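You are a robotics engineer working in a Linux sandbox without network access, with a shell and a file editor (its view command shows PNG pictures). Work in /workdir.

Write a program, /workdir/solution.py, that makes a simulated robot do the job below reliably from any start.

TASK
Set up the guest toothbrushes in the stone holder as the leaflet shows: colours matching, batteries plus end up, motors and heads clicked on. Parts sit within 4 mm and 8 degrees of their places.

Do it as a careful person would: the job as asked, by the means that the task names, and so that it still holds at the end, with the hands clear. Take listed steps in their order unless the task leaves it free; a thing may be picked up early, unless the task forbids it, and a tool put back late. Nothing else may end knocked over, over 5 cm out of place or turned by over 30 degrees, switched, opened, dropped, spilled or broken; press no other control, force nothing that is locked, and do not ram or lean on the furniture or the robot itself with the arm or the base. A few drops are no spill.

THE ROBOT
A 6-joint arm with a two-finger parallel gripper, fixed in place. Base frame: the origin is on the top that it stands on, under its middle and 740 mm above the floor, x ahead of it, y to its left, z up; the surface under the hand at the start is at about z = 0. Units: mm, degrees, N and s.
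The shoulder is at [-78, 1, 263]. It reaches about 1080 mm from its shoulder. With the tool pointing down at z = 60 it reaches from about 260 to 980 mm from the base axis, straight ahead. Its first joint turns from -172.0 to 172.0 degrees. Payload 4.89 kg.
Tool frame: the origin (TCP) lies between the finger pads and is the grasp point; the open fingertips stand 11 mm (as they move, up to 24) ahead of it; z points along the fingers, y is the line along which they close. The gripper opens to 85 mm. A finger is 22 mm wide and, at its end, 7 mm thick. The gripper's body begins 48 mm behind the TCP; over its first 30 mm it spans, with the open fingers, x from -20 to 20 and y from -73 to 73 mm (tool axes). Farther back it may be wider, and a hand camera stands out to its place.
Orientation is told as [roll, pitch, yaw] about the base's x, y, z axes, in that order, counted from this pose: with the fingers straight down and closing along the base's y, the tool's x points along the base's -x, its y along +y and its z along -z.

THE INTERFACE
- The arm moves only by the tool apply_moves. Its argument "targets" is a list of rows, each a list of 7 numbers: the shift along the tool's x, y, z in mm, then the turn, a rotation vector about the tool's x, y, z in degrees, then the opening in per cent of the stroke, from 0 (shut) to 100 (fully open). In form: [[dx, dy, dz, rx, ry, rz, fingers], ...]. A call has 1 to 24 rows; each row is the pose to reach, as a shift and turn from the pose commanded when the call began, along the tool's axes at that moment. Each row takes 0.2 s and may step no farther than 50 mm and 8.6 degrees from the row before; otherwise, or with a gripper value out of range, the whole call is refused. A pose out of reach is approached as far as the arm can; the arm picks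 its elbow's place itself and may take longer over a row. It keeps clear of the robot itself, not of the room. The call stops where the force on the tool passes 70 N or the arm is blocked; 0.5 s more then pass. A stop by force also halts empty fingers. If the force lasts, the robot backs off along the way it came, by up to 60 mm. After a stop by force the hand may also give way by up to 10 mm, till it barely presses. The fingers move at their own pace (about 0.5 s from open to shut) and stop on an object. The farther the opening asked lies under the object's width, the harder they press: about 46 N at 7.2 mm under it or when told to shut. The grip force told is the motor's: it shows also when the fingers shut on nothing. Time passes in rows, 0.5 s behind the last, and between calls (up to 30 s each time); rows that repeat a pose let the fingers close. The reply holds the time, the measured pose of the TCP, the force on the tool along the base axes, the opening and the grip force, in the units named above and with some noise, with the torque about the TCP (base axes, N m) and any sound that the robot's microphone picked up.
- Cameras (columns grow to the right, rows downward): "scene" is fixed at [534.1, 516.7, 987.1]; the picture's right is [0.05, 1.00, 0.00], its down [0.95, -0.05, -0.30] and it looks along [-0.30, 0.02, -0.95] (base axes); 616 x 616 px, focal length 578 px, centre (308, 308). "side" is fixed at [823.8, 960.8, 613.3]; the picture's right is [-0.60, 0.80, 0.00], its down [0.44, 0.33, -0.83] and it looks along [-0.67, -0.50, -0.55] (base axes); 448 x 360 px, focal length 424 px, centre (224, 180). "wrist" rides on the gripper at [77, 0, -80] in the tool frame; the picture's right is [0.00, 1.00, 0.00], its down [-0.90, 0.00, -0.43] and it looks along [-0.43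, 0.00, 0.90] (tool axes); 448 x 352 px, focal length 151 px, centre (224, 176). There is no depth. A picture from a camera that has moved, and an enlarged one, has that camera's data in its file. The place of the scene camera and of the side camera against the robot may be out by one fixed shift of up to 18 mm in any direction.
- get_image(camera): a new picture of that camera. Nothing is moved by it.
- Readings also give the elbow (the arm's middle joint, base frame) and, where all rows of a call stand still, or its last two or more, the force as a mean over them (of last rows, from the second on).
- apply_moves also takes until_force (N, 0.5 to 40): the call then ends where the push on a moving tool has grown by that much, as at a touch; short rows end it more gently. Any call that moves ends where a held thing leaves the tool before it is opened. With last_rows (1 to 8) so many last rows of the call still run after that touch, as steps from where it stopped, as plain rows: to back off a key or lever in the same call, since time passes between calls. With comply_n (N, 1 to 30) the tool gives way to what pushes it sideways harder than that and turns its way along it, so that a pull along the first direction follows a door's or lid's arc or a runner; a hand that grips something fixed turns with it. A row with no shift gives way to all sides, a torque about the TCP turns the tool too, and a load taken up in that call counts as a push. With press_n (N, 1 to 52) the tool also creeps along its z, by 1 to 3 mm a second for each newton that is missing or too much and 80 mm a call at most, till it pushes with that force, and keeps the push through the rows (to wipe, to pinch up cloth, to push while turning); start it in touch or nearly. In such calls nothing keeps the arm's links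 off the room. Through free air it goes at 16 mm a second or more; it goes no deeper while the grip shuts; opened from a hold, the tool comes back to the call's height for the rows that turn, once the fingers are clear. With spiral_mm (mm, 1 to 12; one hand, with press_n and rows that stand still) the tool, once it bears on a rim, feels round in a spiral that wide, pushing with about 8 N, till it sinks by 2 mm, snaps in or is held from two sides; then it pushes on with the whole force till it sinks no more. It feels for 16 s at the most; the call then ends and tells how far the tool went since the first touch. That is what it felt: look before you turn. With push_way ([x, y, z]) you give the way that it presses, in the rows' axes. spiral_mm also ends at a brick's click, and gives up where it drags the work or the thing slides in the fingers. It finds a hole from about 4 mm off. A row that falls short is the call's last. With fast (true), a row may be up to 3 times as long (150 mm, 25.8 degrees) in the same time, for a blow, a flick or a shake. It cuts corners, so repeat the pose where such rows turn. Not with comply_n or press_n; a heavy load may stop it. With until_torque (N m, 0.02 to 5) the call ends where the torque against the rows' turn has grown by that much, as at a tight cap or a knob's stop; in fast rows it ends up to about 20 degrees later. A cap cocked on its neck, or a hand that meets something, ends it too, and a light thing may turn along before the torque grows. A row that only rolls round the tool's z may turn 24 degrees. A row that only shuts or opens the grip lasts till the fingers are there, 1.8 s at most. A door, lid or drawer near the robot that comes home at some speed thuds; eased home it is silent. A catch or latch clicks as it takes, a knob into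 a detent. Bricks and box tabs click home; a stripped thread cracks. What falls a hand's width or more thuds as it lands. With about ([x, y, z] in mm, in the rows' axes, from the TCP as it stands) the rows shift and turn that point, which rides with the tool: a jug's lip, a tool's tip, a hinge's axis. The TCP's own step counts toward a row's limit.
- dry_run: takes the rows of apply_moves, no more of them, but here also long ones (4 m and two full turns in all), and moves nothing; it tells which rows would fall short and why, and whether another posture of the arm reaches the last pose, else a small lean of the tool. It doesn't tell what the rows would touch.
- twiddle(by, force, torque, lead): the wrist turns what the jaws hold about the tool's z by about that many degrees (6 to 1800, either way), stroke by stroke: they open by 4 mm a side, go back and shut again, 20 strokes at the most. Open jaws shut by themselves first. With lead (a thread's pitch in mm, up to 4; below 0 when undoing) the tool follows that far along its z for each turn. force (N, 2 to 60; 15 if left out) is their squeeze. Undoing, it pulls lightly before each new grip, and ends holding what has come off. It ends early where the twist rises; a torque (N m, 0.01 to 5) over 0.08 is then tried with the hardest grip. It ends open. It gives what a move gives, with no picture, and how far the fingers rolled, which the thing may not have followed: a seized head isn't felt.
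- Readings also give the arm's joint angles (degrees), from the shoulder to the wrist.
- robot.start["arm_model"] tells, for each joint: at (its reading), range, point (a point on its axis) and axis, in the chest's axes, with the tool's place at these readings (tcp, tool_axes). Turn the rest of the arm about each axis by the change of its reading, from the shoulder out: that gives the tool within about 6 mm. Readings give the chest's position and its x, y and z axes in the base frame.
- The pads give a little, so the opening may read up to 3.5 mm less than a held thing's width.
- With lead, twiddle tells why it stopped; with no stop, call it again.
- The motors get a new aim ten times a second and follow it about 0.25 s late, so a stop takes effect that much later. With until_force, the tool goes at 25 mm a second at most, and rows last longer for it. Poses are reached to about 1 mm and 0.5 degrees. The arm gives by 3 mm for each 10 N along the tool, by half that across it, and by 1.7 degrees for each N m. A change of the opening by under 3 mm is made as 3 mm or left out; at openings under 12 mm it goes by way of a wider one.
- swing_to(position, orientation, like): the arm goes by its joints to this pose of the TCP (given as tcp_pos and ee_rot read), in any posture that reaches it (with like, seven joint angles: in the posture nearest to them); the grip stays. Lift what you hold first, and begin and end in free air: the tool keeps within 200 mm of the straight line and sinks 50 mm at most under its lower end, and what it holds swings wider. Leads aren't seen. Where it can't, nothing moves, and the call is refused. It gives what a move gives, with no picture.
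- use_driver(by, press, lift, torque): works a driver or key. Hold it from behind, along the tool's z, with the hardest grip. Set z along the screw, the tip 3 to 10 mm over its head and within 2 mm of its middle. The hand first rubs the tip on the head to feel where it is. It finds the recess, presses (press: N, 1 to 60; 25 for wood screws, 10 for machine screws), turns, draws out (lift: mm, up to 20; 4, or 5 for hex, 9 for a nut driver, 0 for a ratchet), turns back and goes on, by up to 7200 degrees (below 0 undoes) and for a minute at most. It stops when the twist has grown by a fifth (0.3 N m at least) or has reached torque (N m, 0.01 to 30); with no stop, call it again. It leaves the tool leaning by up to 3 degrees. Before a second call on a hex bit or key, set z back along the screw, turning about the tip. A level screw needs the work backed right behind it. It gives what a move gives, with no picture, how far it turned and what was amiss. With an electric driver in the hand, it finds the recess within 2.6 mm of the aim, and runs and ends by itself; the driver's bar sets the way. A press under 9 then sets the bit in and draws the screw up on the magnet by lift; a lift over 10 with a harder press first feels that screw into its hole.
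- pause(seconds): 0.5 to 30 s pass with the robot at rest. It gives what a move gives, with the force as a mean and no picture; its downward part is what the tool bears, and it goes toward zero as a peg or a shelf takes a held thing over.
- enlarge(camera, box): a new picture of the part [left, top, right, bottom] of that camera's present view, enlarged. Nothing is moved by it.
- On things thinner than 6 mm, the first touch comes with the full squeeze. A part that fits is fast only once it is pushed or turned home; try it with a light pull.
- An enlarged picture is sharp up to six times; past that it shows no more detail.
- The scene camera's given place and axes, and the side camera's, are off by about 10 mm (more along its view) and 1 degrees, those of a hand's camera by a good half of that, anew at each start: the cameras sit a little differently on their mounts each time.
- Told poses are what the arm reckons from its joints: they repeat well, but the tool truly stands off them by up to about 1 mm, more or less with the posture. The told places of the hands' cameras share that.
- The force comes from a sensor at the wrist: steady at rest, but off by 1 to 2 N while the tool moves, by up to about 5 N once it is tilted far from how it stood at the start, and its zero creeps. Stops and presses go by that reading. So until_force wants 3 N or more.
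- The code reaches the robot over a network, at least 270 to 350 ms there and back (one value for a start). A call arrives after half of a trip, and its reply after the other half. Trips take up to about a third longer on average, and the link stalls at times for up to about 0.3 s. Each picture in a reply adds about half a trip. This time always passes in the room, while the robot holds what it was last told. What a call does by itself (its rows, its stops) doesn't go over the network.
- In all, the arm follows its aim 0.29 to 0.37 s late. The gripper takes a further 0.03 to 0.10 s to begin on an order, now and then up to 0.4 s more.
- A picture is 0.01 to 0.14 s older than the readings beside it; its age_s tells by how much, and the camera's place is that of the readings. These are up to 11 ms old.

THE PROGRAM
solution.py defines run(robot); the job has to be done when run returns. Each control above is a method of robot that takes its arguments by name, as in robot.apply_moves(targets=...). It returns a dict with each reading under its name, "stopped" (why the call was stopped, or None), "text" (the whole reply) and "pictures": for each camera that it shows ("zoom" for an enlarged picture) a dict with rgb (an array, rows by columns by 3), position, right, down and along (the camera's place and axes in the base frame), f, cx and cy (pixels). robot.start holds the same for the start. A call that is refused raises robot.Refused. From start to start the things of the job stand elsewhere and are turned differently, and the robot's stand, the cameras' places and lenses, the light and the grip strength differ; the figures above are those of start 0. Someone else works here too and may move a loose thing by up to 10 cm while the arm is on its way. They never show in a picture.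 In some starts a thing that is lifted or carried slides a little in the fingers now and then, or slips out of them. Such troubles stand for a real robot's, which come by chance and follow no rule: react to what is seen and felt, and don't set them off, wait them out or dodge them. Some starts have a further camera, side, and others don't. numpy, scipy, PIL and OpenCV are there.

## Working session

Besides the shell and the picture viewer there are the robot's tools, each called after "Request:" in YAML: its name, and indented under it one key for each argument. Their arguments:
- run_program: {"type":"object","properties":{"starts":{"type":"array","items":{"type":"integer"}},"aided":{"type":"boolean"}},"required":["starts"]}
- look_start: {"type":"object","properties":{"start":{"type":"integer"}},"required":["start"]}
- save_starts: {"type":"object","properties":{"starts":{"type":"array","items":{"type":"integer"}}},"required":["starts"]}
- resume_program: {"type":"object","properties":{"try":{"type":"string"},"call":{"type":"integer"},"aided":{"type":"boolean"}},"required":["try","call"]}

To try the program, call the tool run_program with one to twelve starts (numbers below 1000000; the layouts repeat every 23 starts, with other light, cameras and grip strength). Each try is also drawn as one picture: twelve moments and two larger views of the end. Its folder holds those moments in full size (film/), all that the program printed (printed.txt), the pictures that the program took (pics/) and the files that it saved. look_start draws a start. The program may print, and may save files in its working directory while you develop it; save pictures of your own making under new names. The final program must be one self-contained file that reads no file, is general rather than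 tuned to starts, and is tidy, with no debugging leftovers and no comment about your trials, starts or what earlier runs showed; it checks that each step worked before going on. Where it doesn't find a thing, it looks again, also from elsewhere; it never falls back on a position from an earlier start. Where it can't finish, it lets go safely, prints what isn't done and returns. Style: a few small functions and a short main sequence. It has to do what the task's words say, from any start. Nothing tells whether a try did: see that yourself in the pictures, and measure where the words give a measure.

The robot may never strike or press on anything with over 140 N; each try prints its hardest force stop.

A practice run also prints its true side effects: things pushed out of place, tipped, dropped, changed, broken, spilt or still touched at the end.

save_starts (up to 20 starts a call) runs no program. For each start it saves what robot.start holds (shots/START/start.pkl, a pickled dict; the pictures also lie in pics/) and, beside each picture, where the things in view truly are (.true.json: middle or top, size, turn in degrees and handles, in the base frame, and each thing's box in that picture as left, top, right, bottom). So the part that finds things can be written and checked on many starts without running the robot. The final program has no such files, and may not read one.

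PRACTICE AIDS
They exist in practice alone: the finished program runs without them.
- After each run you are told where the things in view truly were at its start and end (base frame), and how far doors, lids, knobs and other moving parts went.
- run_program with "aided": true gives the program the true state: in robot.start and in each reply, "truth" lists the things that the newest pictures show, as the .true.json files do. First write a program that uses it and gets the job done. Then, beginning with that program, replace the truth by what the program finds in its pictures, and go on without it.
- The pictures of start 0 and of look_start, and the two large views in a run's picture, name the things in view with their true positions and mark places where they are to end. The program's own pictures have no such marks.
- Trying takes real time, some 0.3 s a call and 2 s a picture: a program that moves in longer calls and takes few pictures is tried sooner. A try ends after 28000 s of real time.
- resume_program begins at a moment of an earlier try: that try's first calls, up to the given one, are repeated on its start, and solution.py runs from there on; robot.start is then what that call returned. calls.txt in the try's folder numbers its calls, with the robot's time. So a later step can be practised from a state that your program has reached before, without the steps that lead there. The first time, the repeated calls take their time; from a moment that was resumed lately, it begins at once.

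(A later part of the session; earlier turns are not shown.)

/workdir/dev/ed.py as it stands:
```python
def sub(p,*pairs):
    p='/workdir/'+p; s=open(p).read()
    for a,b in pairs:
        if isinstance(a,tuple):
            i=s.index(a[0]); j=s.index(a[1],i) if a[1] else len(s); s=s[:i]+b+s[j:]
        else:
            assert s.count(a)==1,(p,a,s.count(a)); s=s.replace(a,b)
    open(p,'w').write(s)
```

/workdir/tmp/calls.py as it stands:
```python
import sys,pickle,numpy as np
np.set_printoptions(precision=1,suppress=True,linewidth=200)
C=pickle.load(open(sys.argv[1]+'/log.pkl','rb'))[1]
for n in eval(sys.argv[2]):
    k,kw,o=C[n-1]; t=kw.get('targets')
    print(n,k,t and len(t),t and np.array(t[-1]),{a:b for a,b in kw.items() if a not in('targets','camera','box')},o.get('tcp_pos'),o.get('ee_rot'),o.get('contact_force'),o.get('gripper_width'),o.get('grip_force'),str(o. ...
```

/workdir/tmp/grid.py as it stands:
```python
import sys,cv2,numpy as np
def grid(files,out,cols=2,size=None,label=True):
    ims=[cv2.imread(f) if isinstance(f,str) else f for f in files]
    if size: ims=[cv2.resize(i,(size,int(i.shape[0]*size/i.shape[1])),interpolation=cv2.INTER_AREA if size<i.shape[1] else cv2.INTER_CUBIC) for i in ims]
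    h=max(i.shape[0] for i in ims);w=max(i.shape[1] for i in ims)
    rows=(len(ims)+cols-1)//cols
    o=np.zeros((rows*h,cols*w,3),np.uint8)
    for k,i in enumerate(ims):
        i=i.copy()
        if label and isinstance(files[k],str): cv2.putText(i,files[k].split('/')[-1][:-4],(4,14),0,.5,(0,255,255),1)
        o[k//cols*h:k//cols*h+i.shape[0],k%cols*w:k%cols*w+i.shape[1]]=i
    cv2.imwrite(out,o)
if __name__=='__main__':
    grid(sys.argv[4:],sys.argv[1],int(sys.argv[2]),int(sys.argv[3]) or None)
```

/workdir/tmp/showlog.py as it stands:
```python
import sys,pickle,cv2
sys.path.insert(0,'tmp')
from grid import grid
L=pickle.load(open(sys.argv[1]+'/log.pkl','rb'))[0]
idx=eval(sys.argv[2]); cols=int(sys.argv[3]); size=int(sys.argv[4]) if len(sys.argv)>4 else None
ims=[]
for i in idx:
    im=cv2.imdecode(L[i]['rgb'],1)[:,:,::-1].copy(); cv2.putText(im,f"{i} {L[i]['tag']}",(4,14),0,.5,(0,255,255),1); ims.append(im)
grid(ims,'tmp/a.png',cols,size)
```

Request:
run_program:
  starts: [0,2,4,7,8,12,14,15,16,17,18,22]
  aided: true

```text
start 0: the program ran to its end; ended at 1174 s after 780 calls; force stops 0; side effects: none; picture: runs/017_start0/film.png
truly, at the start (base frame, mm): stone holder middle [216.0, 516.0, 19.0], turned 83.0 degrees; brush handle middle [162.0, 319.0, 34.0], turned -5.0 degrees; battery middle [75.0, 515.0, 25.0], turned 2.0 degrees; brush handle middle [84.0, 162.0, 34.0], turned -30.0 degrees; battery middle [249.0, 854.0, 25.0], turned 68.0 degrees; travel toothpaste middle [76.0, 830.0, 49.0], turned 73.0 degrees; rinsing cup middle [365.0, 505.0, 38.0], turned -90.0 degrees; brush motor middle [94.0, 591.0, 14.0], turned 92.0 degrees; brush head middle [154.0, 818.0, 58.0], turned 82.0 degrees; brush motor middle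 [115.0, 339.0, 14.0], turned -91.0 degrees; brush head middle [161.0, 864.0, 58.0], turned 82.0 degrees; leaflet middle [-73.0, 513.0, 133.0], turned 84.0 degrees; peg block middle [149.0, 796.0, 16.0], turned 82.0 degrees
truly, at the end (base frame, mm): stone holder middle [216.0, 516.0, 19.0], turned 83.0 degrees; brush handle middle [206.0, 427.0, 42.0], turned 86.0 degrees; battery middle [207.0, 427.0, 63.0], turned -22.0 degrees; brush handle middle [213.0, 485.0, 42.0], turned 20.0 degrees; battery middle [213.0, 485.0, 63.0], turned 30.0 degrees; travel toothpaste middle [218.0, 538.0, 71.0], turned -97.0 degrees; rinsing cup middle [225.0, 597.0, 60.0], turned -105.0 degrees; brush motor middle [206.0, 427.0, 111.0], turned 84.0 degrees; brush head middle [209.0, 427.0, 178.0], turned 84.0 degrees; brush motor middle [213.0, 485.0, 111.0], turned 84.0 degrees; brush head middle [216.0, 484.0, 178.0], turned 83.0 degrees; peg block middle [149.0, 796.0, 16.0], turned 82.0 degrees; leaflet middle [-73.0, 513.0, 133.0], turned 84.0 degrees
The teal handle: things have been moved.
The orange motor: it slipped out of the fingers.
The cup: it slipped out of the fingers.
The set is complete.

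start 2: the program ran to its end; ended at 190 s after 90 calls; force stops 0; side effects: none; picture: runs/017_start2/film.png
truly, at the start (base frame, mm): stone holder middle [359.0, 417.0, 19.0], turned 35.0 degrees; brush handle middle [99.0, 610.0, 34.0], turned 137.0 degrees; battery middle [199.0, 628.0, 25.0], turned -132.0 degrees; brush handle middle [335.0, 157.0, 34.0], turned -47.0 degrees; battery middle [254.0, 575.0, 25.0], turned 100.0 degrees; travel toothpaste middle [332.0, 716.0, 49.0], turned 69.0 degrees; rinsing cup middle [170.0, 466.0, 38.0], turned -62.0 degrees; brush motor middle [175.0, 356.0, 14.0], turned -128.0 degrees; brush head middle [151.0, 801.0, 58.0], turned 82.0 degrees; brush motor middle [229.0, 247.0, 14.0], turned 26.0 degrees; brush head middle [157.0, 846.0, 58.0], turned 82.0 degrees
truly, at the end (base frame, mm): stone holder middle [359.0, 417.0, 19.0], turned 35.0 degrees; brush handle middle [99.0, 610.0, 34.0], turned 137.0 degrees; battery middle [199.0, 628.0, 25.0], turned -132.0 degrees; brush handle middle [335.0, 157.0, 34.0], turned -47.0 degrees; battery middle [254.0, 575.0, 25.0], turned 100.0 degrees; travel toothpaste middle [332.0, 716.0, 49.0], turned 69.0 degrees; rinsing cup middle [170.0, 466.0, 38.0], turned -62.0 degrees; brush motor middle [175.0, 356.0, 14.0], turned -128.0 degrees; brush head middle [151.0, 801.0, 58.0], turned 82.0 degrees; brush motor middle [229.0, 247.0, 14.0], turned 26.0 degrees; brush head middle [157.0, 846.0, 58.0], turned 82.0 degrees
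Gave up: Missing('holder or leaflet')
Not done: teal handle, orange handle, battery for the teal handle, battery for the orange handle, te

start 4: the program ran to its end; ended at 201 s after 52 calls; force stops 0; side effects: none; picture: runs/017_start4/film.png
truly, at the start (base frame, mm): stone holder middle [224.0, 479.0, 19.0], turned -92.0 degrees; brush handle middle [337.0, 457.0, 34.0], turned 71.0 degrees; battery middle [135.0, 858.0, 25.0], turned 4.0 degrees; brush handle middle [106.0, 357.0, 34.0], turned 71.0 degrees; battery middle [108.0, 597.0, 25.0], turned 177.0 degrees; travel toothpaste middle [365.0, 755.0, 49.0], turned -112.0 degrees; rinsing cup middle [358.0, 589.0, 38.0], turned 72.0 degrees; brush motor middle [85.0, 499.0, 14.0], turned -65.0 degrees; brush head middle [250.0, 727.0, 58.0], turned 86.0 degrees; brush motor middle [116.0, 237.0, 14.0], turned 7.0 degrees; brush head middle [253.0, 773.0, 58.0], turned 86.0 degrees; peg block middle [246.0, 704.0, 16.0], turned 86.0 degrees; leaflet middle [-109.0, 446.0, 133.0], turned 82.0 degrees
truly, at the end (base frame, mm): stone holder middle [224.0, 479.0, 19.0], turned -92.0 degrees; brush handle middle [337.0, 457.0, 34.0], turned 71.0 degrees; battery middle [135.0, 858.0, 25.0], turned 4.0 degrees; brush handle middle [106.0, 357.0, 34.0], turned 71.0 degrees; battery middle [108.0, 597.0, 25.0], turned 177.0 degrees; travel toothpaste middle [365.0, 755.0, 49.0], turned -112.0 degrees; rinsing cup middle [358.0, 589.0, 38.0], turned 72.0 degrees; brush motor middle [85.0, 499.0, 14.0], turned -65.0 degrees; brush head middle [250.0, 727.0, 58.0], turned 86.0 degrees; brush motor middle [116.0, 237.0, 14.0], turned 7.0 degrees; brush head middle [253.0,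 773.0, 58.0], turned 86.0 degrees
Gave up: Missing('holder or leaflet')
Not done: teal handle, orange handle, battery for the teal handle, battery for the orange handle, te

start 7: the program ran to its end; ended at 847 s after 580 calls; force stops 0; side effects: none; picture: runs/017_start7/film.png
truly, at the start (base frame, mm): stone holder middle [275.0, 644.0, 19.0], turned 178.0 degrees; brush handle middle [113.0, 322.0, 34.0], turned 6.0 degrees; battery middle [347.0, 752.0, 25.0], turned -1.0 degrees; brush handle middle [48.0, 436.0, 34.0], turned -46.0 degrees; battery middle [109.0, 478.0, 25.0], turned 7.0 degrees; travel toothpaste middle [84.0, 643.0, 49.0], turned 98.0 degrees; rinsing cup middle [33.0, 753.0, 38.0], turned -75.0 degrees; brush motor middle [388.0, 317.0, 14.0], turned 136.0 degrees; brush head middle [147.0, 836.0, 58.0], turned 81.0 degrees; brush motor middle [230.0, 378.0, 14.0], turned 156.0 degrees; brush head middle [154.0, 882.0, 58.0], turned 81.0 degrees
truly, at the end (base frame, mm): stone holder middle [275.0, 644.0, 19.0], turned 178.0 degrees; brush handle middle [366.0, 642.0, 42.0], turned 55.0 degrees; battery middle [307.0, 643.0, 63.0], turned -15.0 degrees; brush handle middle [308.0, 644.0, 42.0], turned -105.0 degrees; battery middle [366.0, 642.0, 63.0], turned -40.0 degrees; travel toothpaste middle [253.0, 644.0, 71.0], turned -1.0 degrees; rinsing cup middle [195.0, 647.0, 60.0], turned -100.0 degrees; brush motor middle [366.0, 642.0, 111.0], turned 177.0 degrees; brush head middle [366.0, 644.0, 178.0], turned 178.0 degrees; brush motor middle [308.0, 644.0, 111.0], turned 178.0 degrees; brush head middle [308.0, 646.0, 178.0], turned 178.0 degrees; peg block middle [141.0, 814.0, 16.0],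 turned 81.0 degrees; leaflet middle [-113.0, 576.0, 133.0], turned 97.0 degrees
The set is complete.

start 8: the program ran to its end; ended at 1144 s after 826 calls; force stops 0; side effects: none; picture: runs/017_start8/film.png
truly, at the start (base frame, mm): stone holder middle [318.0, 418.0, 19.0], turned 102.0 degrees; brush handle middle [33.0, 568.0, 34.0], turned 28.0 degrees; battery middle [377.0, 857.0, 25.0], turned 148.0 degrees; brush handle middle [81.0, 318.0, 34.0], turned -67.0 degrees; battery middle [135.0, 904.0, 25.0], turned -94.0 degrees; travel toothpaste middle [122.0, 519.0, 49.0], turned 96.0 degrees; rinsing cup middle [360.0, 658.0, 38.0], turned -5.0 degrees; brush motor middle [166.0, 284.0, 14.0], turned 148.0 degrees; brush head middle [189.0, 799.0, 58.0], turned 102.0 degrees; brush motor middle [192.0, 456.0, 14.0], turned -124.0 degrees; brush head middle [180.0, 844.0, 58.0], turned 102.0 degrees
truly, at the end (base frame, mm): stone holder middle [318.0, 418.0, 19.0], turned 102.0 degrees; brush handle middle [338.0, 331.0, 42.0], turned -35.0 degrees; battery middle [338.0, 331.0, 63.0], turned 47.0 degrees; brush handle middle [325.0, 387.0, 42.0], turned -67.0 degrees; battery middle [325.0, 387.0, 63.0], turned 144.0 degrees; travel toothpaste middle [315.0, 439.0, 71.0], turned 102.0 degrees; rinsing cup middle [301.0, 497.0, 60.0], turned -40.0 degrees; brush motor middle [338.0, 331.0, 111.0], turned 103.0 degrees; brush head middle [340.0, 331.0, 178.0], turned 101.0 degrees; brush motor middle [325.0, 387.0, 111.0], turned 103.0 degrees; brush head middle [327.0, 388.0, 178.0], turned 102.0 degrees; peg block middle [192.0, 776.0, 16.0], turned 102.0 degrees
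The teal handle: the teal handle is not clearly seen.
The battery for the teal handle: it slipped out of the fingers.
The orange motor: it is no longer where it was.
The set is complete.

start 12: the program ran to its end; ended at 1542 s after 995 calls; force stops 0; side effects: none; picture: runs/017_start12/film.png
truly, at the start (base frame, mm): stone holder middle [470.0, -136.0, 19.0], turned 40.0 degrees; brush handle middle [236.0, -140.0, 34.0], turned -167.0 degrees; battery middle [438.0, -292.0, 25.0], turned -166.0 degrees; brush handle middle [458.0, 32.0, 34.0], turned 122.0 degrees; battery middle [676.0, -330.0, 25.0], turned -90.0 degrees; travel toothpaste middle [877.0, -410.0, 49.0], turned -63.0 degrees; rinsing cup middle [923.0, -270.0, 38.0], turned 0.0 degrees; brush motor middle [497.0, -255.0, 14.0], turned 144.0 degrees; brush head middle [775.0, -265.0, 58.0], turned -34.0 degrees; brush motor middle [598.0, -214.0, 14.0], turned 147.0 degrees; brush head middle [813.0, -290.0, 58.0], turned -34.0 degrees
truly, at the end (base frame, mm): stone holder middle [470.0, -136.0, 19.0], turned 40.0 degrees; brush handle middle [401.0, -194.0, 42.0], turned -113.0 degrees; battery middle [401.0, -194.0, 63.0], turned -168.0 degrees; brush handle middle [446.0, -156.0, 42.0], turned 85.0 degrees; battery middle [446.0, -156.0, 63.0], turned -53.0 degrees; travel toothpaste middle [486.0, -121.0, 71.0], turned -141.0 degrees; rinsing cup middle [532.0, -84.0, 60.0], turned -60.0 degrees; brush motor middle [401.0, -194.0, 111.0], turned 40.0 degrees; brush head middle [402.0, -196.0, 178.0], turned 40.0 degrees; brush motor middle [528.0, -208.0, 14.0], turned 49.0 degrees; brush head middle [813.0, -290.0, 58.0], turned -34.0 degrees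; peg block middle [757.0, -250.0, 16.0], turned -34.0 degrees; leaflet middle [799.0, -20.0, 133.0], turned -52.0 degrees
The teal motor: it slipped out of the fingers.
Not done: orange motor, orange head

start 14: the program ran to its end; ended at 959 s after 668 calls; force stops 0; side effects: none; picture: runs/017_start14/film.png
truly, at the start (base frame, mm): stone holder middle [144.0, 506.0, 19.0], turned -5.0 degrees; brush handle middle [178.0, 242.0, 34.0], turned -130.0 degrees; battery middle [-2.0, 618.0, 25.0], turned -70.0 degrees; brush handle middle [108.0, 277.0, 34.0], turned -79.0 degrees; battery middle [308.0, 537.0, 25.0], turned 36.0 degrees; travel toothpaste middle [16.0, 707.0, 49.0], turned 110.0 degrees; rinsing cup middle [301.0, 853.0, 38.0], turned -88.0 degrees; brush motor middle [217.0, 74.0, 14.0], turned -87.0 degrees; brush head middle [113.0, 698.0, 58.0], turned 72.0 degrees; brush motor middle [64.0, 375.0, 14.0], turned -129.0 degrees; brush head middle [128.0, 741.0, 58.0], turned 72.0 degrees; leaflet middle [-142.0, 476.0, 133.0], turned 92.0 degrees
truly, at the end (base frame, mm): stone holder middle [144.0, 506.0, 19.0], turned -5.0 degrees; brush handle middle [55.0, 514.0, 42.0], turned -137.0 degrees; battery middle [113.0, 509.0, 63.0], turned -71.0 degrees; brush handle middle [113.0, 509.0, 42.0], turned -98.0 degrees; battery middle [55.0, 514.0, 63.0], turned 50.0 degrees; travel toothpaste middle [166.0, 503.0, 71.0], turned 175.0 degrees; rinsing cup middle [224.0, 498.0, 60.0], turned -99.0 degrees; brush motor middle [55.0, 514.0, 111.0], turned -5.0 degrees; brush head middle [55.0, 511.0, 178.0], turned -6.0 degrees; brush motor middle [113.0, 509.0, 111.0], turned -4.0 degrees; brush head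 middle [112.0, 506.0, 179.0], turned -6.0 degrees; peg block middle [104.0, 677.0, 16.0], turned 72.0 degrees; leaflet middle [-142.0, 476.0, 133.0], turned 92.0 degrees
The teal motor: there is no room to grip it.
The teal motor: there is no room to grip it.
The teal motor: there is no room to grip it.
The set is complete.

start 15: the program ran to its end; ended at 1018 s after 704 calls; force stops 0; side effects: none; picture: runs/017_start15/film.png
truly, at the start (base frame, mm): stone holder middle [331.0, 637.0, 19.0], turned 151.0 degrees; brush handle middle [205.0, 501.0, 34.0], turned -73.0 degrees; battery middle [145.0, 869.0, 25.0], turned -101.0 degrees; brush handle middle [312.0, 376.0, 34.0], turned -176.0 degrees; battery middle [320.0, 768.0, 25.0], turned 99.0 degrees; travel toothpaste middle [93.0, 548.0, 49.0], turned 68.0 degrees; rinsing cup middle [3.0, 676.0, 38.0], turned 154.0 degrees; brush motor middle [199.0, 351.0, 14.0], turned -51.0 degrees; brush head middle [139.0, 760.0, 58.0], turned 104.0 degrees; brush motor middle [326.0, 214.0, 14.0], turned 89.0 degrees; brush head middle [128.0, 805.0, 58.0], turned 104.0 degrees
truly, at the end (base frame, mm): stone holder middle [331.0, 637.0, 19.0], turned 151.0 degrees; brush handle middle [410.0, 595.0, 42.0], turned -71.0 degrees; battery middle [411.0, 594.0, 63.0], turned -109.0 degrees; brush handle middle [360.0, 622.0, 42.0], turned 169.0 degrees; battery middle [360.0, 623.0, 63.0], turned 68.0 degrees; travel toothpaste middle [312.0, 648.0, 71.0], turned -30.0 degrees; rinsing cup middle [260.0, 677.0, 60.0], turned 113.0 degrees; brush motor middle [410.0, 595.0, 111.0], turned 152.0 degrees; brush head middle [411.0, 597.0, 178.0], turned 151.0 degrees; brush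 motor middle [360.0, 622.0, 111.0], turned 150.0 degrees; brush head middle [361.0, 624.0, 178.0], turned 151.0 degrees; peg block middle [143.0, 738.0, 16.0], turned 104.0 degrees
The orange motor: it slipped out of the fingers.
The orange motor: it slipped out of the fingers.
The set is complete.

start 16: the program ran to its end; ended at 43 s after 19 calls; force stops 0; side effects: none; picture: runs/017_start16/film.png
truly, at the start (base frame, mm): stone holder middle [326.0, 644.0, 19.0], turned -136.0 degrees; brush handle middle [370.0, 287.0, 34.0], turned -118.0 degrees; battery middle [149.0, 500.0, 25.0], turned -81.0 degrees; brush handle middle [110.0, 325.0, 34.0], turned 69.0 degrees; battery middle [303.0, 938.0, 25.0], turned 77.0 degrees; travel toothpaste middle [160.0, 667.0, 49.0], turned 105.0 degrees; rinsing cup middle [394.0, 836.0, 38.0], turned 52.0 degrees; brush motor middle [240.0, 384.0, 14.0], turned 73.0 degrees; brush head middle [128.0, 823.0, 58.0], turned 94.0 degrees; brush motor middle [385.0, 487.0, 14.0], turned -27.0 degrees; brush head middle [125.0, 869.0, 58.0], turned 94.0 degrees
truly, at the end (base frame, mm): stone holder middle [326.0, 644.0, 19.0], turned -136.0 degrees; brush handle middle [370.0, 287.0, 34.0], turned -118.0 degrees; battery middle [149.0, 500.0, 25.0], turned -81.0 degrees; brush handle middle [110.0, 325.0, 34.0], turned 69.0 degrees; battery middle [303.0, 938.0, 25.0], turned 77.0 degrees; travel toothpaste middle [160.0, 667.0, 49.0], turned 105.0 degrees; rinsing cup middle [394.0, 836.0, 38.0], turned 52.0 degrees; brush motor middle [240.0, 384.0, 14.0], turned 73.0 degrees; brush head middle [128.0, 823.0, 58.0], turned 94.0 degrees; brush motor middle [385.0, 487.0, 14.0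], turned -27.0 degrees; brush head middle [125.0, 869.0, 58.0], turned 94.0 degrees; peg block middle [127.0, 800.0, 16.0], turned 94.0 degrees
Gave up: Trouble('there is no place from which to see the holder')
Not done: teal handle, orange handle, battery for the teal handle, battery for the orange handle, te

start 17: the program ran to its end; ended at 971 s after 645 calls; force stops 0; side effects: none; picture: runs/017_start17/film.png
truly, at the start (base frame, mm): stone holder middle [121.0, 541.0, 19.0], turned -142.0 degrees; brush handle middle [-98.0, 334.0, 34.0], turned -129.0 degrees; battery middle [259.0, 540.0, 25.0], turned 87.0 degrees; brush handle middle [192.0, 422.0, 34.0], turned -61.0 degrees; battery middle [193.0, 684.0, 25.0], turned 140.0 degrees; travel toothpaste middle [461.0, 624.0, 49.0], turned 63.0 degrees; rinsing cup middle [173.0, 754.0, 38.0], turned -110.0 degrees; brush motor middle [-73.0, 541.0, 14.0], turned -83.0 degrees; brush head middle [338.0, 735.0, 58.0], turned 23.0 degrees; brush motor middle [-102.0, 451.0, 14.0], turned 71.0 degrees; brush head middle [380.0, 753.0, 58.0], turned 23.0 degrees
truly, at the end (base frame, mm): stone holder middle [121.0, 542.0, 19.0], turned -142.0 degrees; brush handle middle [192.0, 597.0, 42.0], turned 171.0 degrees; battery middle [146.0, 562.0, 63.0], turned 93.0 degrees; brush handle middle [146.0, 562.0, 42.0], turned -63.0 degrees; battery middle [192.0, 597.0, 63.0], turned 144.0 degrees; travel toothpaste middle [104.0, 527.0, 71.0], turned 37.0 degrees; rinsing cup middle [57.0, 492.0, 60.0], turned -61.0 degrees; brush motor middle [192.0, 597.0, 111.0], turned -141.0 degrees; brush head middle [190.0, 599.0, 178.0], turned -143.0 degrees; brush motor middle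 [146.0, 562.0, 111.0], turned -142.0 degrees; brush head middle [145.0, 564.0, 178.0], turned -143.0 degrees; leaflet middle [-103.0, 763.0, 133.0], turned 43.0 degrees; peg block middle [316.0, 729.0, 16.0], turned 23.0 degrees
The teal motor: it is no longer where it was.
The set is complete.

start 18: the program ran to its end; ended at 1060 s after 711 calls; force stops 0; side effects: none; picture: runs/017_start18/film.png
truly, at the start (base frame, mm): stone holder middle [402.0, 458.0, 19.0], turned -121.0 degrees; brush handle middle [274.0, 267.0, 34.0], turned -115.0 degrees; battery middle [362.0, 804.0, 25.0], turned -150.0 degrees; brush handle middle [478.0, 151.0, 34.0], turned 138.0 degrees; battery middle [480.0, 724.0, 25.0], turned 57.0 degrees; travel toothpaste middle [323.0, 697.0, 49.0], turned -102.0 degrees; rinsing cup middle [52.0, 819.0, 38.0], turned 21.0 degrees; brush motor middle [368.0, 192.0, 14.0], turned -27.0 degrees; brush head middle [209.0, 680.0, 58.0], turned 98.0 degrees; brush motor middle [166.0, 382.0, 14.0], turned -68.0 degrees; brush head middle [203.0, 725.0, 58.0], turned 98.0 degrees; peg block middle [210.0, 657.0, 16.0], turned 98.0 degrees; leaflet middle [-32.0, 435.0, 133.0], turned 85.0 degrees
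truly, at the end (base frame, mm): stone holder middle [402.0, 458.0, 19.0], turned -121.0 degrees; brush handle middle [449.0, 535.0, 42.0], turned -146.0 degrees; battery middle [450.0, 535.0, 63.0], turned 146.0 degrees; brush handle middle [419.0, 486.0, 42.0], turned 166.0 degrees; battery middle [492.0, 567.0, 7.0], turned 36.0 degrees; travel toothpaste middle [391.0, 438.0, 71.0], turned -122.0 degrees; rinsing cup middle [360.0, 389.0, 60.0], turned -78.0 degrees; brush motor middle [449.0, 535.0, 111.0], turned -120.0 degrees; brush head middle [447.0, 536.0, 178.0], turned -122.0 degrees; brush motor middle [419.0, 486.0, 111.0], turned -122.0 degrees; brush head middle [417.0, 487.0, 178.0], turned -120.0 degrees; peg block middle [210.0, 657.0, 16.0], turned 98.0 degrees
The battery for the orange handle: it slipped out of the fingers.
The battery for the orange handle: there is no room to grip it.
The battery for the orange handle: there is no room to grip it.
Not done: battery for the orange handle

start 22: the program ran to its end; ended at 1321 s after 921 calls; force stops 0; side effects: none; picture: runs/017_start22/film.png
truly, at the start (base frame, mm): stone holder middle [196.0, 387.0, 19.0], turned -112.0 degrees; brush handle middle [81.0, 531.0, 34.0], turned -55.0 degrees; battery middle [208.0, 636.0, 25.0], turned 131.0 degrees; brush handle middle [336.0, 385.0, 34.0], turned 83.0 degrees; battery middle [329.0, 605.0, 25.0], turned 86.0 degrees; travel toothpaste middle [26.0, 748.0, 49.0], turned -90.0 degrees; rinsing cup middle [106.0, 845.0, 38.0], turned 174.0 degrees; brush motor middle [166.0, 185.0, 14.0], turned 67.0 degrees; brush head middle [95.0, 702.0, 58.0], turned 97.0 degrees; brush motor middle [344.0, 242.0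, 14.0], turned -18.0 degrees; brush head middle [90.0, 747.0, 58.0], turned 97.0 degrees; leaflet middle [-106.0, 521.0, 133.0], turned 90.0 degrees; peg block middle [96.0, 679.0, 16.0], turned 97.0 degrees
truly, at the end (base frame, mm): stone holder middle [196.0, 387.0, 19.0], turned -112.0 degrees; brush handle middle [229.0, 471.0, 42.0], turned -78.0 degrees; battery middle [229.0, 471.0, 63.0], turned 110.0 degrees; brush handle middle [208.0, 417.0, 42.0], turned 93.0 degrees; battery middle [208.0, 417.0, 63.0], turned 63.0 degrees; travel toothpaste middle [221.0, 659.0, 49.0], turned -90.0 degrees; rinsing cup middle [166.0, 312.0, 60.0], turned 83.0 degrees; brush motor middle [229.0, 471.0, 111.0], turned -113.0 degrees; brush head middle [227.0, 472.0, 178.0], turned -112.0 degrees; brush motor middle [208.0, 417.0, 111.0], turned -111.0 degrees; brush head middle [206.0, 418.0, 178.0], turned -112.0 degrees; leaflet middle [-106.0, 521.0, 133.0], turned 90.0 degrees; peg block middle [96.0, 679.0, 16.0], turned 97.0 degrees
The toothpaste: there is no clear way.
The toothpaste: there is no clear way.
The toothpaste: there is no clear way.
Not done: toothpaste
```

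```bash
cd /workdir; for s in 2 4 16; do echo == $s; cut -c1-130 runs/017_start$s/log.txt | head -7; done; for s in 0 7 8 12 14 15 17 18 22; do echo == $s; grep -h "held shift" runs/017_start$s/log.txt | awk '{if ($4>1.8) print}' | cut -c1-150;  grep -h -A2 "left the tool" runs/017_start$s/log.txt | grep -v -e PRINT -e '^--' | sed 's/the held thing left.*one//' | cut -c1-130; grep -c SHORT runs/017_start$s/log.txt; done
```

```text
== 2
5|1 recognise holder (346.2 416.7 0.0 | tilt 0.0 yaw 37.1) 0.63 err [-12.8  -0.3   0. ] yaw 35.0 tilt 0
36|14 recognise holder (348.5 430.0 0.0 | tilt 0.0 yaw 35.8) 0.93 err [-10.5  13.    0. ] yaw 35.0 tilt 0
69|27 recognise holder (352.2 429.0 0.0 | tilt 0.0 yaw 35.5) 0.92 err [-6.8 12.   0. ] yaw 35.0 tilt 0
89|34 PRINT Gave up: Missing('holder or leaflet')
90|34 PRINT Not done: teal handle, orange handle, battery for the teal handle, battery for the orange handle, teal motor, orange m
90|34 cpu 51 wall 242
== 4
5|1 recognise holder None 0.42 
10|4 recognise holder None 0.13 
15|7 recognise holder None 0.15 
20|10 recognise holder None 0.21 
25|13 recognise holder None 0.19 
29|15 recognise holder None 0.47 
34|18 recognise holder None 0.28 
== 16
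5|1 recognise holder (328.9 642.4 0.0 | tilt 0.0 yaw -135.8) 0.88 err [ 2.9 -1.6  0. ] yaw -136.0 tilt 0
18|8 PRINT Gave up: Trouble('there is no place from which to see the holder')
19|8 PRINT Not done: teal handle, orange handle, battery for the teal handle, battery for the orange handle, teal motor, orange mo
19|8 cpu 17 wall 102
== 0
186|69  held shift 6.6 [-27.9  -0.   56.1] [ 30.9   0.1 -48.3] 26.9 [64, 64, 64] 65 err [ 1.8 -1.9  0.2] yaw 23.0 tilt 2
189|71  held shift 5.0 [-32.1   0.3  53.3] [ 34.4   0.1 -45.8] 26.9 [74, 74, 72] 74 err [ 0.3 -0.  -0.7] yaw 22.0 tilt 5
441|129  stop stopped in row 5:  [107.8, 486.2, 208.0] [-0.7, -1.2, 2.2] 18.5
446|131 recognise orange motor (123.8 549.1 14.9 | tilt 90.6 yaw -86.8) 0.83 err [-1.2 -0.9  0.4] yaw 2.0 tilt 91
726|189  stop stopped in row 3:  thud [365.1, 504.6, 183.0] [-0.2, -0.9, 0.5] 49.6
731|191 recognise cup (408.5 470.9 24.7 | tilt 88.2 yaw -37.2) 0.74 err [-0.7  0.2  0.9] yaw -124.0 tilt 88
0
== 7
0
== 8
296|116  stop stopped in row 3:  [374.6, 855.4, 169.7] [-0.6, 0.5, -0.5] 3.2
301|118 recognise battery for the teal handle (375.8 856.9 0.0 | tilt 0.0 yaw 1.3) 0.8 err [-1.2 -0.1 -0.5] yaw 150.0 tilt 0
0
== 12
934|256  held shift 2.5 [13.1  0.  88.3] [ -9.7   0.1 -56.5] 10.1 [89, 81, 52] 52 err [ 0.7 -0.6  0.1] yaw -140.0 tilt 1
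355|126  stop stopped in row 14: the held thing left the tool; the commanded pose is now the measured on thud [488.9, -290.5, 192.
360|128 recognise teal motor (533.0 -406.5 15.4 | tilt 91.2 yaw -145.8) 0.87 err [ 0.5 -0.4  0.4] yaw -56.0 tilt 91
0
== 14
272|92  held shift 2.3 [14.  -0.4 10.1] [-44.2  -0.   36.5] 27.6 [94, 94, 94] 95 err [-0.5 -0.8  0.4] yaw 17.0 tilt 90
469|137  held shift 2.2 [-1.1 -0.3 59.8] [  0.   -0.1 -57.3] 27.3 [61, 51, 41] 66 err [ 1.3  0.1 -1.9] yaw -7.0 tilt 0
0
== 15
90|40  held shift 3.4 [ 0.5  0.  63.1] [ -0.7   0.1 -57.3] 27.3 [76, 76, 44] 76 err [-0.   0.2 -0.6] yaw -71.0 tilt 0
533|131  held shift 2.4 [-0.3  0.  79.5] [ -0.1   0.1 -57.3] 10.9 [81, 82, 43] 82 err [ 0.2  0.2 -1. ] yaw 151.0 tilt 0
360|95  stop stopped in row 13: the held thing left the tool; the commanded pose is now the measured on thud, thud [298.0, 320.2, 
365|97 recognise orange motor (429.4 300.4 14.7 | tilt 90.4 yaw -142.1) 0.88 err [-0.4  1.1  0.4] yaw 136.0 tilt 91
392|101  stop stopped in row 4:  [403.7, 283.2, 173.1] [-0.8, -0.3, -0.8] 17.9
397|103 recognise orange motor (522.2 412.3 14.5 | tilt 90.9 yaw -129.2) 0.83 err [ 0.4  0.7 -0.1] yaw -42.0 tilt 91
0
== 17
0
== 18
210|82  stop stopped in row 8:  thud [446.8, 544.1, 175.7] [0.5, -0.1, 0.3] 3.1
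215|84 recognise battery for the orange handle (475.5 587.9 7.5 | tilt 92.3 yaw -53.8) 0.67 err [-2.   1.1 -0.5] yaw 36.0 tilt 90
429|140  stop stopped in row 4:  thud [159.0, 396.8, 181.8] [0.1, -1.7, 1.3] 18.0
434|142 recognise orange motor (211.0 252.0 14.9 | tilt 90.6 yaw 111.6) 0.84 err [-0.1  0.   0.4] yaw 17.0 tilt 91
0
== 22
362|115  held shift 2.7 [10.5  0.2 36.8] [-33.6  -0.4 -46.4] 27.7 [59, 34, 29] 64 err [-0.2  1.1 -0.3] yaw 87.0 tilt 1
451|134  held shift 2.0 [ 0.8 -0.2 78.5] [ -0.1   0.  -57.3] 10.8 [84, 85, 50] 85 err [-0.4  0.4 -0.3] yaw -112.0 tilt 0
546|152  held shift 15.2 [26.8  1.5 81.2] [-21.6  -0.6 -53.1] 10.4 [92, 77, 24] 52 err [-0.5 -1.7  2.1] yaw -90.0 tilt 13
663|181  held shift 1.9 [12.   0.7 86.7] [ -9.3  -0.  -56.5] 10.4 [54, 82, 53] 54 err [-0.6  0.6  0.7] yaw -90.0 tilt 0
695|188  held shift 2.6 [14.1  0.2 87.7] [ -9.6   0.2 -56.5] 9.7 [50, 93, 43] 43 err [ 0.2 -0.4  2.3] yaw -90.0 tilt 1
0
```

```bash
cd /workdir && grep -h -B5 "things have been moved" runs/017_start0/log.txt | cut -c1-140; echo == 8; grep -h -B6 -A3 -e "not clearly seen" -e "no longer" runs/017_start8/log.txt | cut -c1-140;  echo == 17; grep -h -B3 -A3 -e "no longer" runs/017_start17/log.txt | cut -c1-140; for s in 0 7 12 14 15 18 22; do echo == $s;  grep -h -A1 "inspect .* False" runs/017_start$s/log.txt | grep -v '^--' | cut -c1-140 | head -4; done; echo == 12; grep "PLAN orange motor" runs/017_start12/log.txt | cut -c1-130 | head -4; grep "inspect orange motor" runs/017_start12/log.txt | cut -c1-130 | head -2
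```

```text
87|44  took 28.0 39.2 [ 0.9  0.2 60.3] [ -0.3  -0.2 -57.3]
96|46 inspect orange motor False (116.1 384.0 15.1 | tilt 91.3 yaw -90.9) q0.06 err [ -6. -72.   0.] yaw 176.0 tilt 91
100|48 recognise orange motor (124.3 456.1 15.2 | tilt 90.4 yaw -94.7) 0.91 err [-0.8  0.3  0.9] yaw 176.0 tilt 91
107|50 inspect orange motor True (124.6 456.0 14.5 | tilt 90.7 yaw -94.6) q0.83 err [-0.5  0.2 -0. ] yaw 176.0 tilt 91
107|50 review: moved
107|50 PRINT The teal handle: things have been moved.
== 8
131|71 recognise teal handle None 0 
147|80 recognise teal handle (332.5 341.4 19.3 | tilt 2.0 yaw 0.5) 0.77 err [-5.1 10.4 11. ] yaw -35.0 tilt 0
154|82 inspect teal handle False (332.5 341.4 19.3 | tilt 2.0 yaw 0.5) q0.31 err [-5.1 10.4 11. ] yaw -35.0 tilt 0
158|84 recognise teal handle None 0.5 
162|86 recognise teal handle (331.5 345.5 19.2 | tilt 2.6 yaw -0.2) 0.61 err [-5.9 14.1 10.9] yaw -35.0 tilt 0
169|88 inspect teal handle False (331.5 345.5 19.2 | tilt 2.6 yaw -0.2) q0.33 err [-5.9 14.1 10.9] yaw -35.0 tilt 0
169|88 PRINT The teal handle: the teal handle is not clearly seen.
175|91 recognise teal handle None 0.58 
180|93 recognise teal handle None 0 
186|95 recognise teal handle (341.2 333.6 19.3 | tilt 1.7 yaw 8.1) 0.7 err [ 3.9  4.3 10.9] yaw -35.0 tilt 0
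--
509|164  let go (338.5 330.2 65.7 | tilt 0.5 yaw 102.2) [-0.9, 0.9, 5.1]
525|168 inspect teal motor True (337.7 330.5 66.0 | tilt 0.1 yaw 100.8) q0.73 err [ 0.2  0.6 -0. ] yaw 103.0 tilt 0
532|170 inspect orange motor True (217.1 492.9 13.9 | tilt 90.8 yaw -124.1) q0.84 err [-0.5 -0.1 -0.7] yaw -124.0 tilt 91
534|171 PLAN orange motor h 20 lean 50 room 20.0 20.0 goal (180.0 420.0 0.0 | tilt 0.0 yaw 15.0)
539|172  track orange motor (217.4 492.9 13.9 | tilt 90.8 yaw -124.2) q0.86 err [-0.2 -0.1 -0.7] yaw -124.0 tilt 91
541|173  track orange motor (217.4 492.9 13.9 | tilt 90.8 yaw -124.2) q0.09 err [42.8 30.9 -0.7] yaw -42.0 tilt 91
541|173 PRINT The orange motor: it is no longer where it was.
547|174 inspect orange motor False (217.4 492.9 13.9 | tilt 90.8 yaw -124.2) q0.07 err [42.8 30.9 -0.7] yaw -42.0 tilt 91
551|176 recognise orange motor (179.3 458.0 14.2 | tilt 90.6 yaw -132.8) 0.85 err [-0.6  0.3 -0.3] yaw -42.0 tilt 91
559|178 inspect orange motor True (179.0 458.0 14.1 | tilt 90.8 yaw -132.5) q0.88 err [-0.7  0.1 -0.6] yaw -42.0 tilt 91
== 17
255|84 PLAN teal motor h 20 lean 50 room 16.5 20.0 goal (340.0 600.0 0.0 | tilt 0.0 yaw -30.0)
259|85  track teal motor (-78.3 585.1 15.0 | tilt 91.5 yaw -83.2) q0.83 err [-0.4 -0.6 -0.2] yaw -83.0 tilt 91
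261|86  track teal motor (-78.3 585.1 15.0 | tilt 91.5 yaw -83.2) q0.07 err [ -5.4 -90.6  -0.2] yaw 158.0 tilt 95
261|86 PRINT The teal motor: it is no longer where it was.
267|87 inspect teal motor False (-78.3 585.1 15.0 | tilt 91.5 yaw -83.2) q0.06 err [-38.4 -73.6  -0.2] yaw -31.0 tilt 91
271|89 recognise teal motor (-11.5 652.8 15.8 | tilt 91.4 yaw -121.1) 0.82 err [-0.1  0.5  0.7] yaw -31.0 tilt 91
277|91 inspect teal motor True (-11.4 652.5 14.7 | tilt 91.3 yaw -121.1) q0.87 err [-0.   0.3 -0.4] yaw -31.0 tilt 91
== 0
96|46 inspect orange motor False (116.1 384.0 15.1 | tilt 91.3 yaw -90.9) q0.06 err [ -6. -72.   0.] yaw 176.0 tilt 91
100|48 recognise orange motor (124.3 456.1 15.2 | tilt 90.4 yaw -94.7) 0.91 err [-0.8  0.3  0.9] yaw 176.0 tilt 91
416|122 inspect orange motor False (100.2 519.8 14.4 | tilt 90.1 yaw -90.0) q0.19 err [-10.3  -0.2   0.3] yaw -178.0 tilt 91
420|124 recognise orange motor (109.3 519.9 14.7 | tilt 90.2 yaw -89.5) 0.86 err [-0.7 -0.1  0.5] yaw -178.0 tilt 91
== 7
== 12
497|156 inspect orange motor False (580.0 -240.2 13.8 | tilt 89.8 yaw 134.8) q0.27 err [ 5.5  5.  -0. ] yaw -137.0 tilt 91
501|158 recognise orange motor (575.7 -244.7 15.1 | tilt 91.0 yaw 134.4) 0.85 err [1.5 0.7 0.3] yaw -137.0 tilt 91
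820|229 inspect orange motor False (560.1 -240.3 14.1 | tilt 90.0 yaw 135.0) q0.25 err [-4.4 -5.2  0.1] yaw 49.0 tilt 91
824|231 recognise orange motor (565.9 -234.8 15.2 | tilt 91.1 yaw 135.2) 0.83 err [1.2 0.2 0.3] yaw 49.0 tilt 91
== 14
298|98 inspect teal motor False (217.8 639.7 15.0 | tilt 91.1 yaw -74.3) q0.06 err [-93.5  37.3   0.1] yaw 55.0 tilt 91
302|100 recognise teal motor (284.8 583.5 14.4 | tilt 91.2 yaw -33.6) 0.81 err [-0.9 -0.8 -0.6] yaw 55.0 tilt 91
== 15
== 18
== 22
== 12
469|151 PLAN orange motor h 20 lean 90 room 20.0 20.0 goal (580.0 -240.0 14.1 | tilt 90.0 yaw 135.0)
510|161 PLAN orange motor h 20 lean 90 room 20.0 20.0 goal (560.0 -240.0 14.1 | tilt 90.0 yaw 135.0)
543|168 PLAN orange motor h 20 lean 90 room 20.0 20.0 goal (560.0 -240.0 14.1 | tilt 90.0 yaw 135.0)
572|175 PLAN orange motor h 20 lean 90 room 20.0 20.0 goal (560.0 -240.0 14.1 | tilt 90.0 yaw 135.0)
467|150 inspect orange motor True (636.2 -239.2 14.7 | tilt 91.0 yaw 146.9) q0.89 err [ 0.7 -0.3 -0.1] yaw 147.0 tilt 91
497|156 inspect orange motor False (580.0 -240.2 13.8 | tilt 89.8 yaw 134.8) q0.27 err [ 5.5  5.  -0. ] yaw -137.0 tilt 91
```

```bash
cd /workdir && grep -h -m3 -B2 "inspect teal handle False" runs/017_start8/log.txt | cut -c1-130 | head -4; python3 tmp/showlog.py runs/017_start4 "[0,1,3,6,9,15]" 6 300; cp tmp/a.png tmp/b1.png;  python3 tmp/showlog.py runs/017_start2 "[0,2,4,6,8,9]" 6 300; cp tmp/a.png tmp/b2.png; python3 tmp/showlog.py runs/017_start16 "[0,3,5,7,8,2]" 6 300; cp tmp/a.png tmp/b3.png; python3 tmp/showlog.py runs/017_start8 "[64,65,66,67,68,69]" 6 300; cp tmp/a.png tmp/b4.png;  python3 -c "
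import cv2,numpy as np
cv2.imwrite('tmp/a.png',np.vstack([cv2.imread(f'tmp/b{i}.png') for i in range(1,5)]))"
```

```text
120|67  stop stopped in row 9: touch pos None [336.9, 330.5, 90.1] [-0.9, 0.0, 3.5] 22.0
120|67  let go (337.3 330.2 30.1 | tilt 0.3 yaw -47.5) [-0.9, 0.0, 3.5]
126|68 inspect teal handle False (337.3 330.2 30.1 | tilt 0.3 yaw -47.5) q0.28 err [-0.6  0.1 21.8] yaw -35.0 tilt 0
131|71 recognise teal handle None 0 
```

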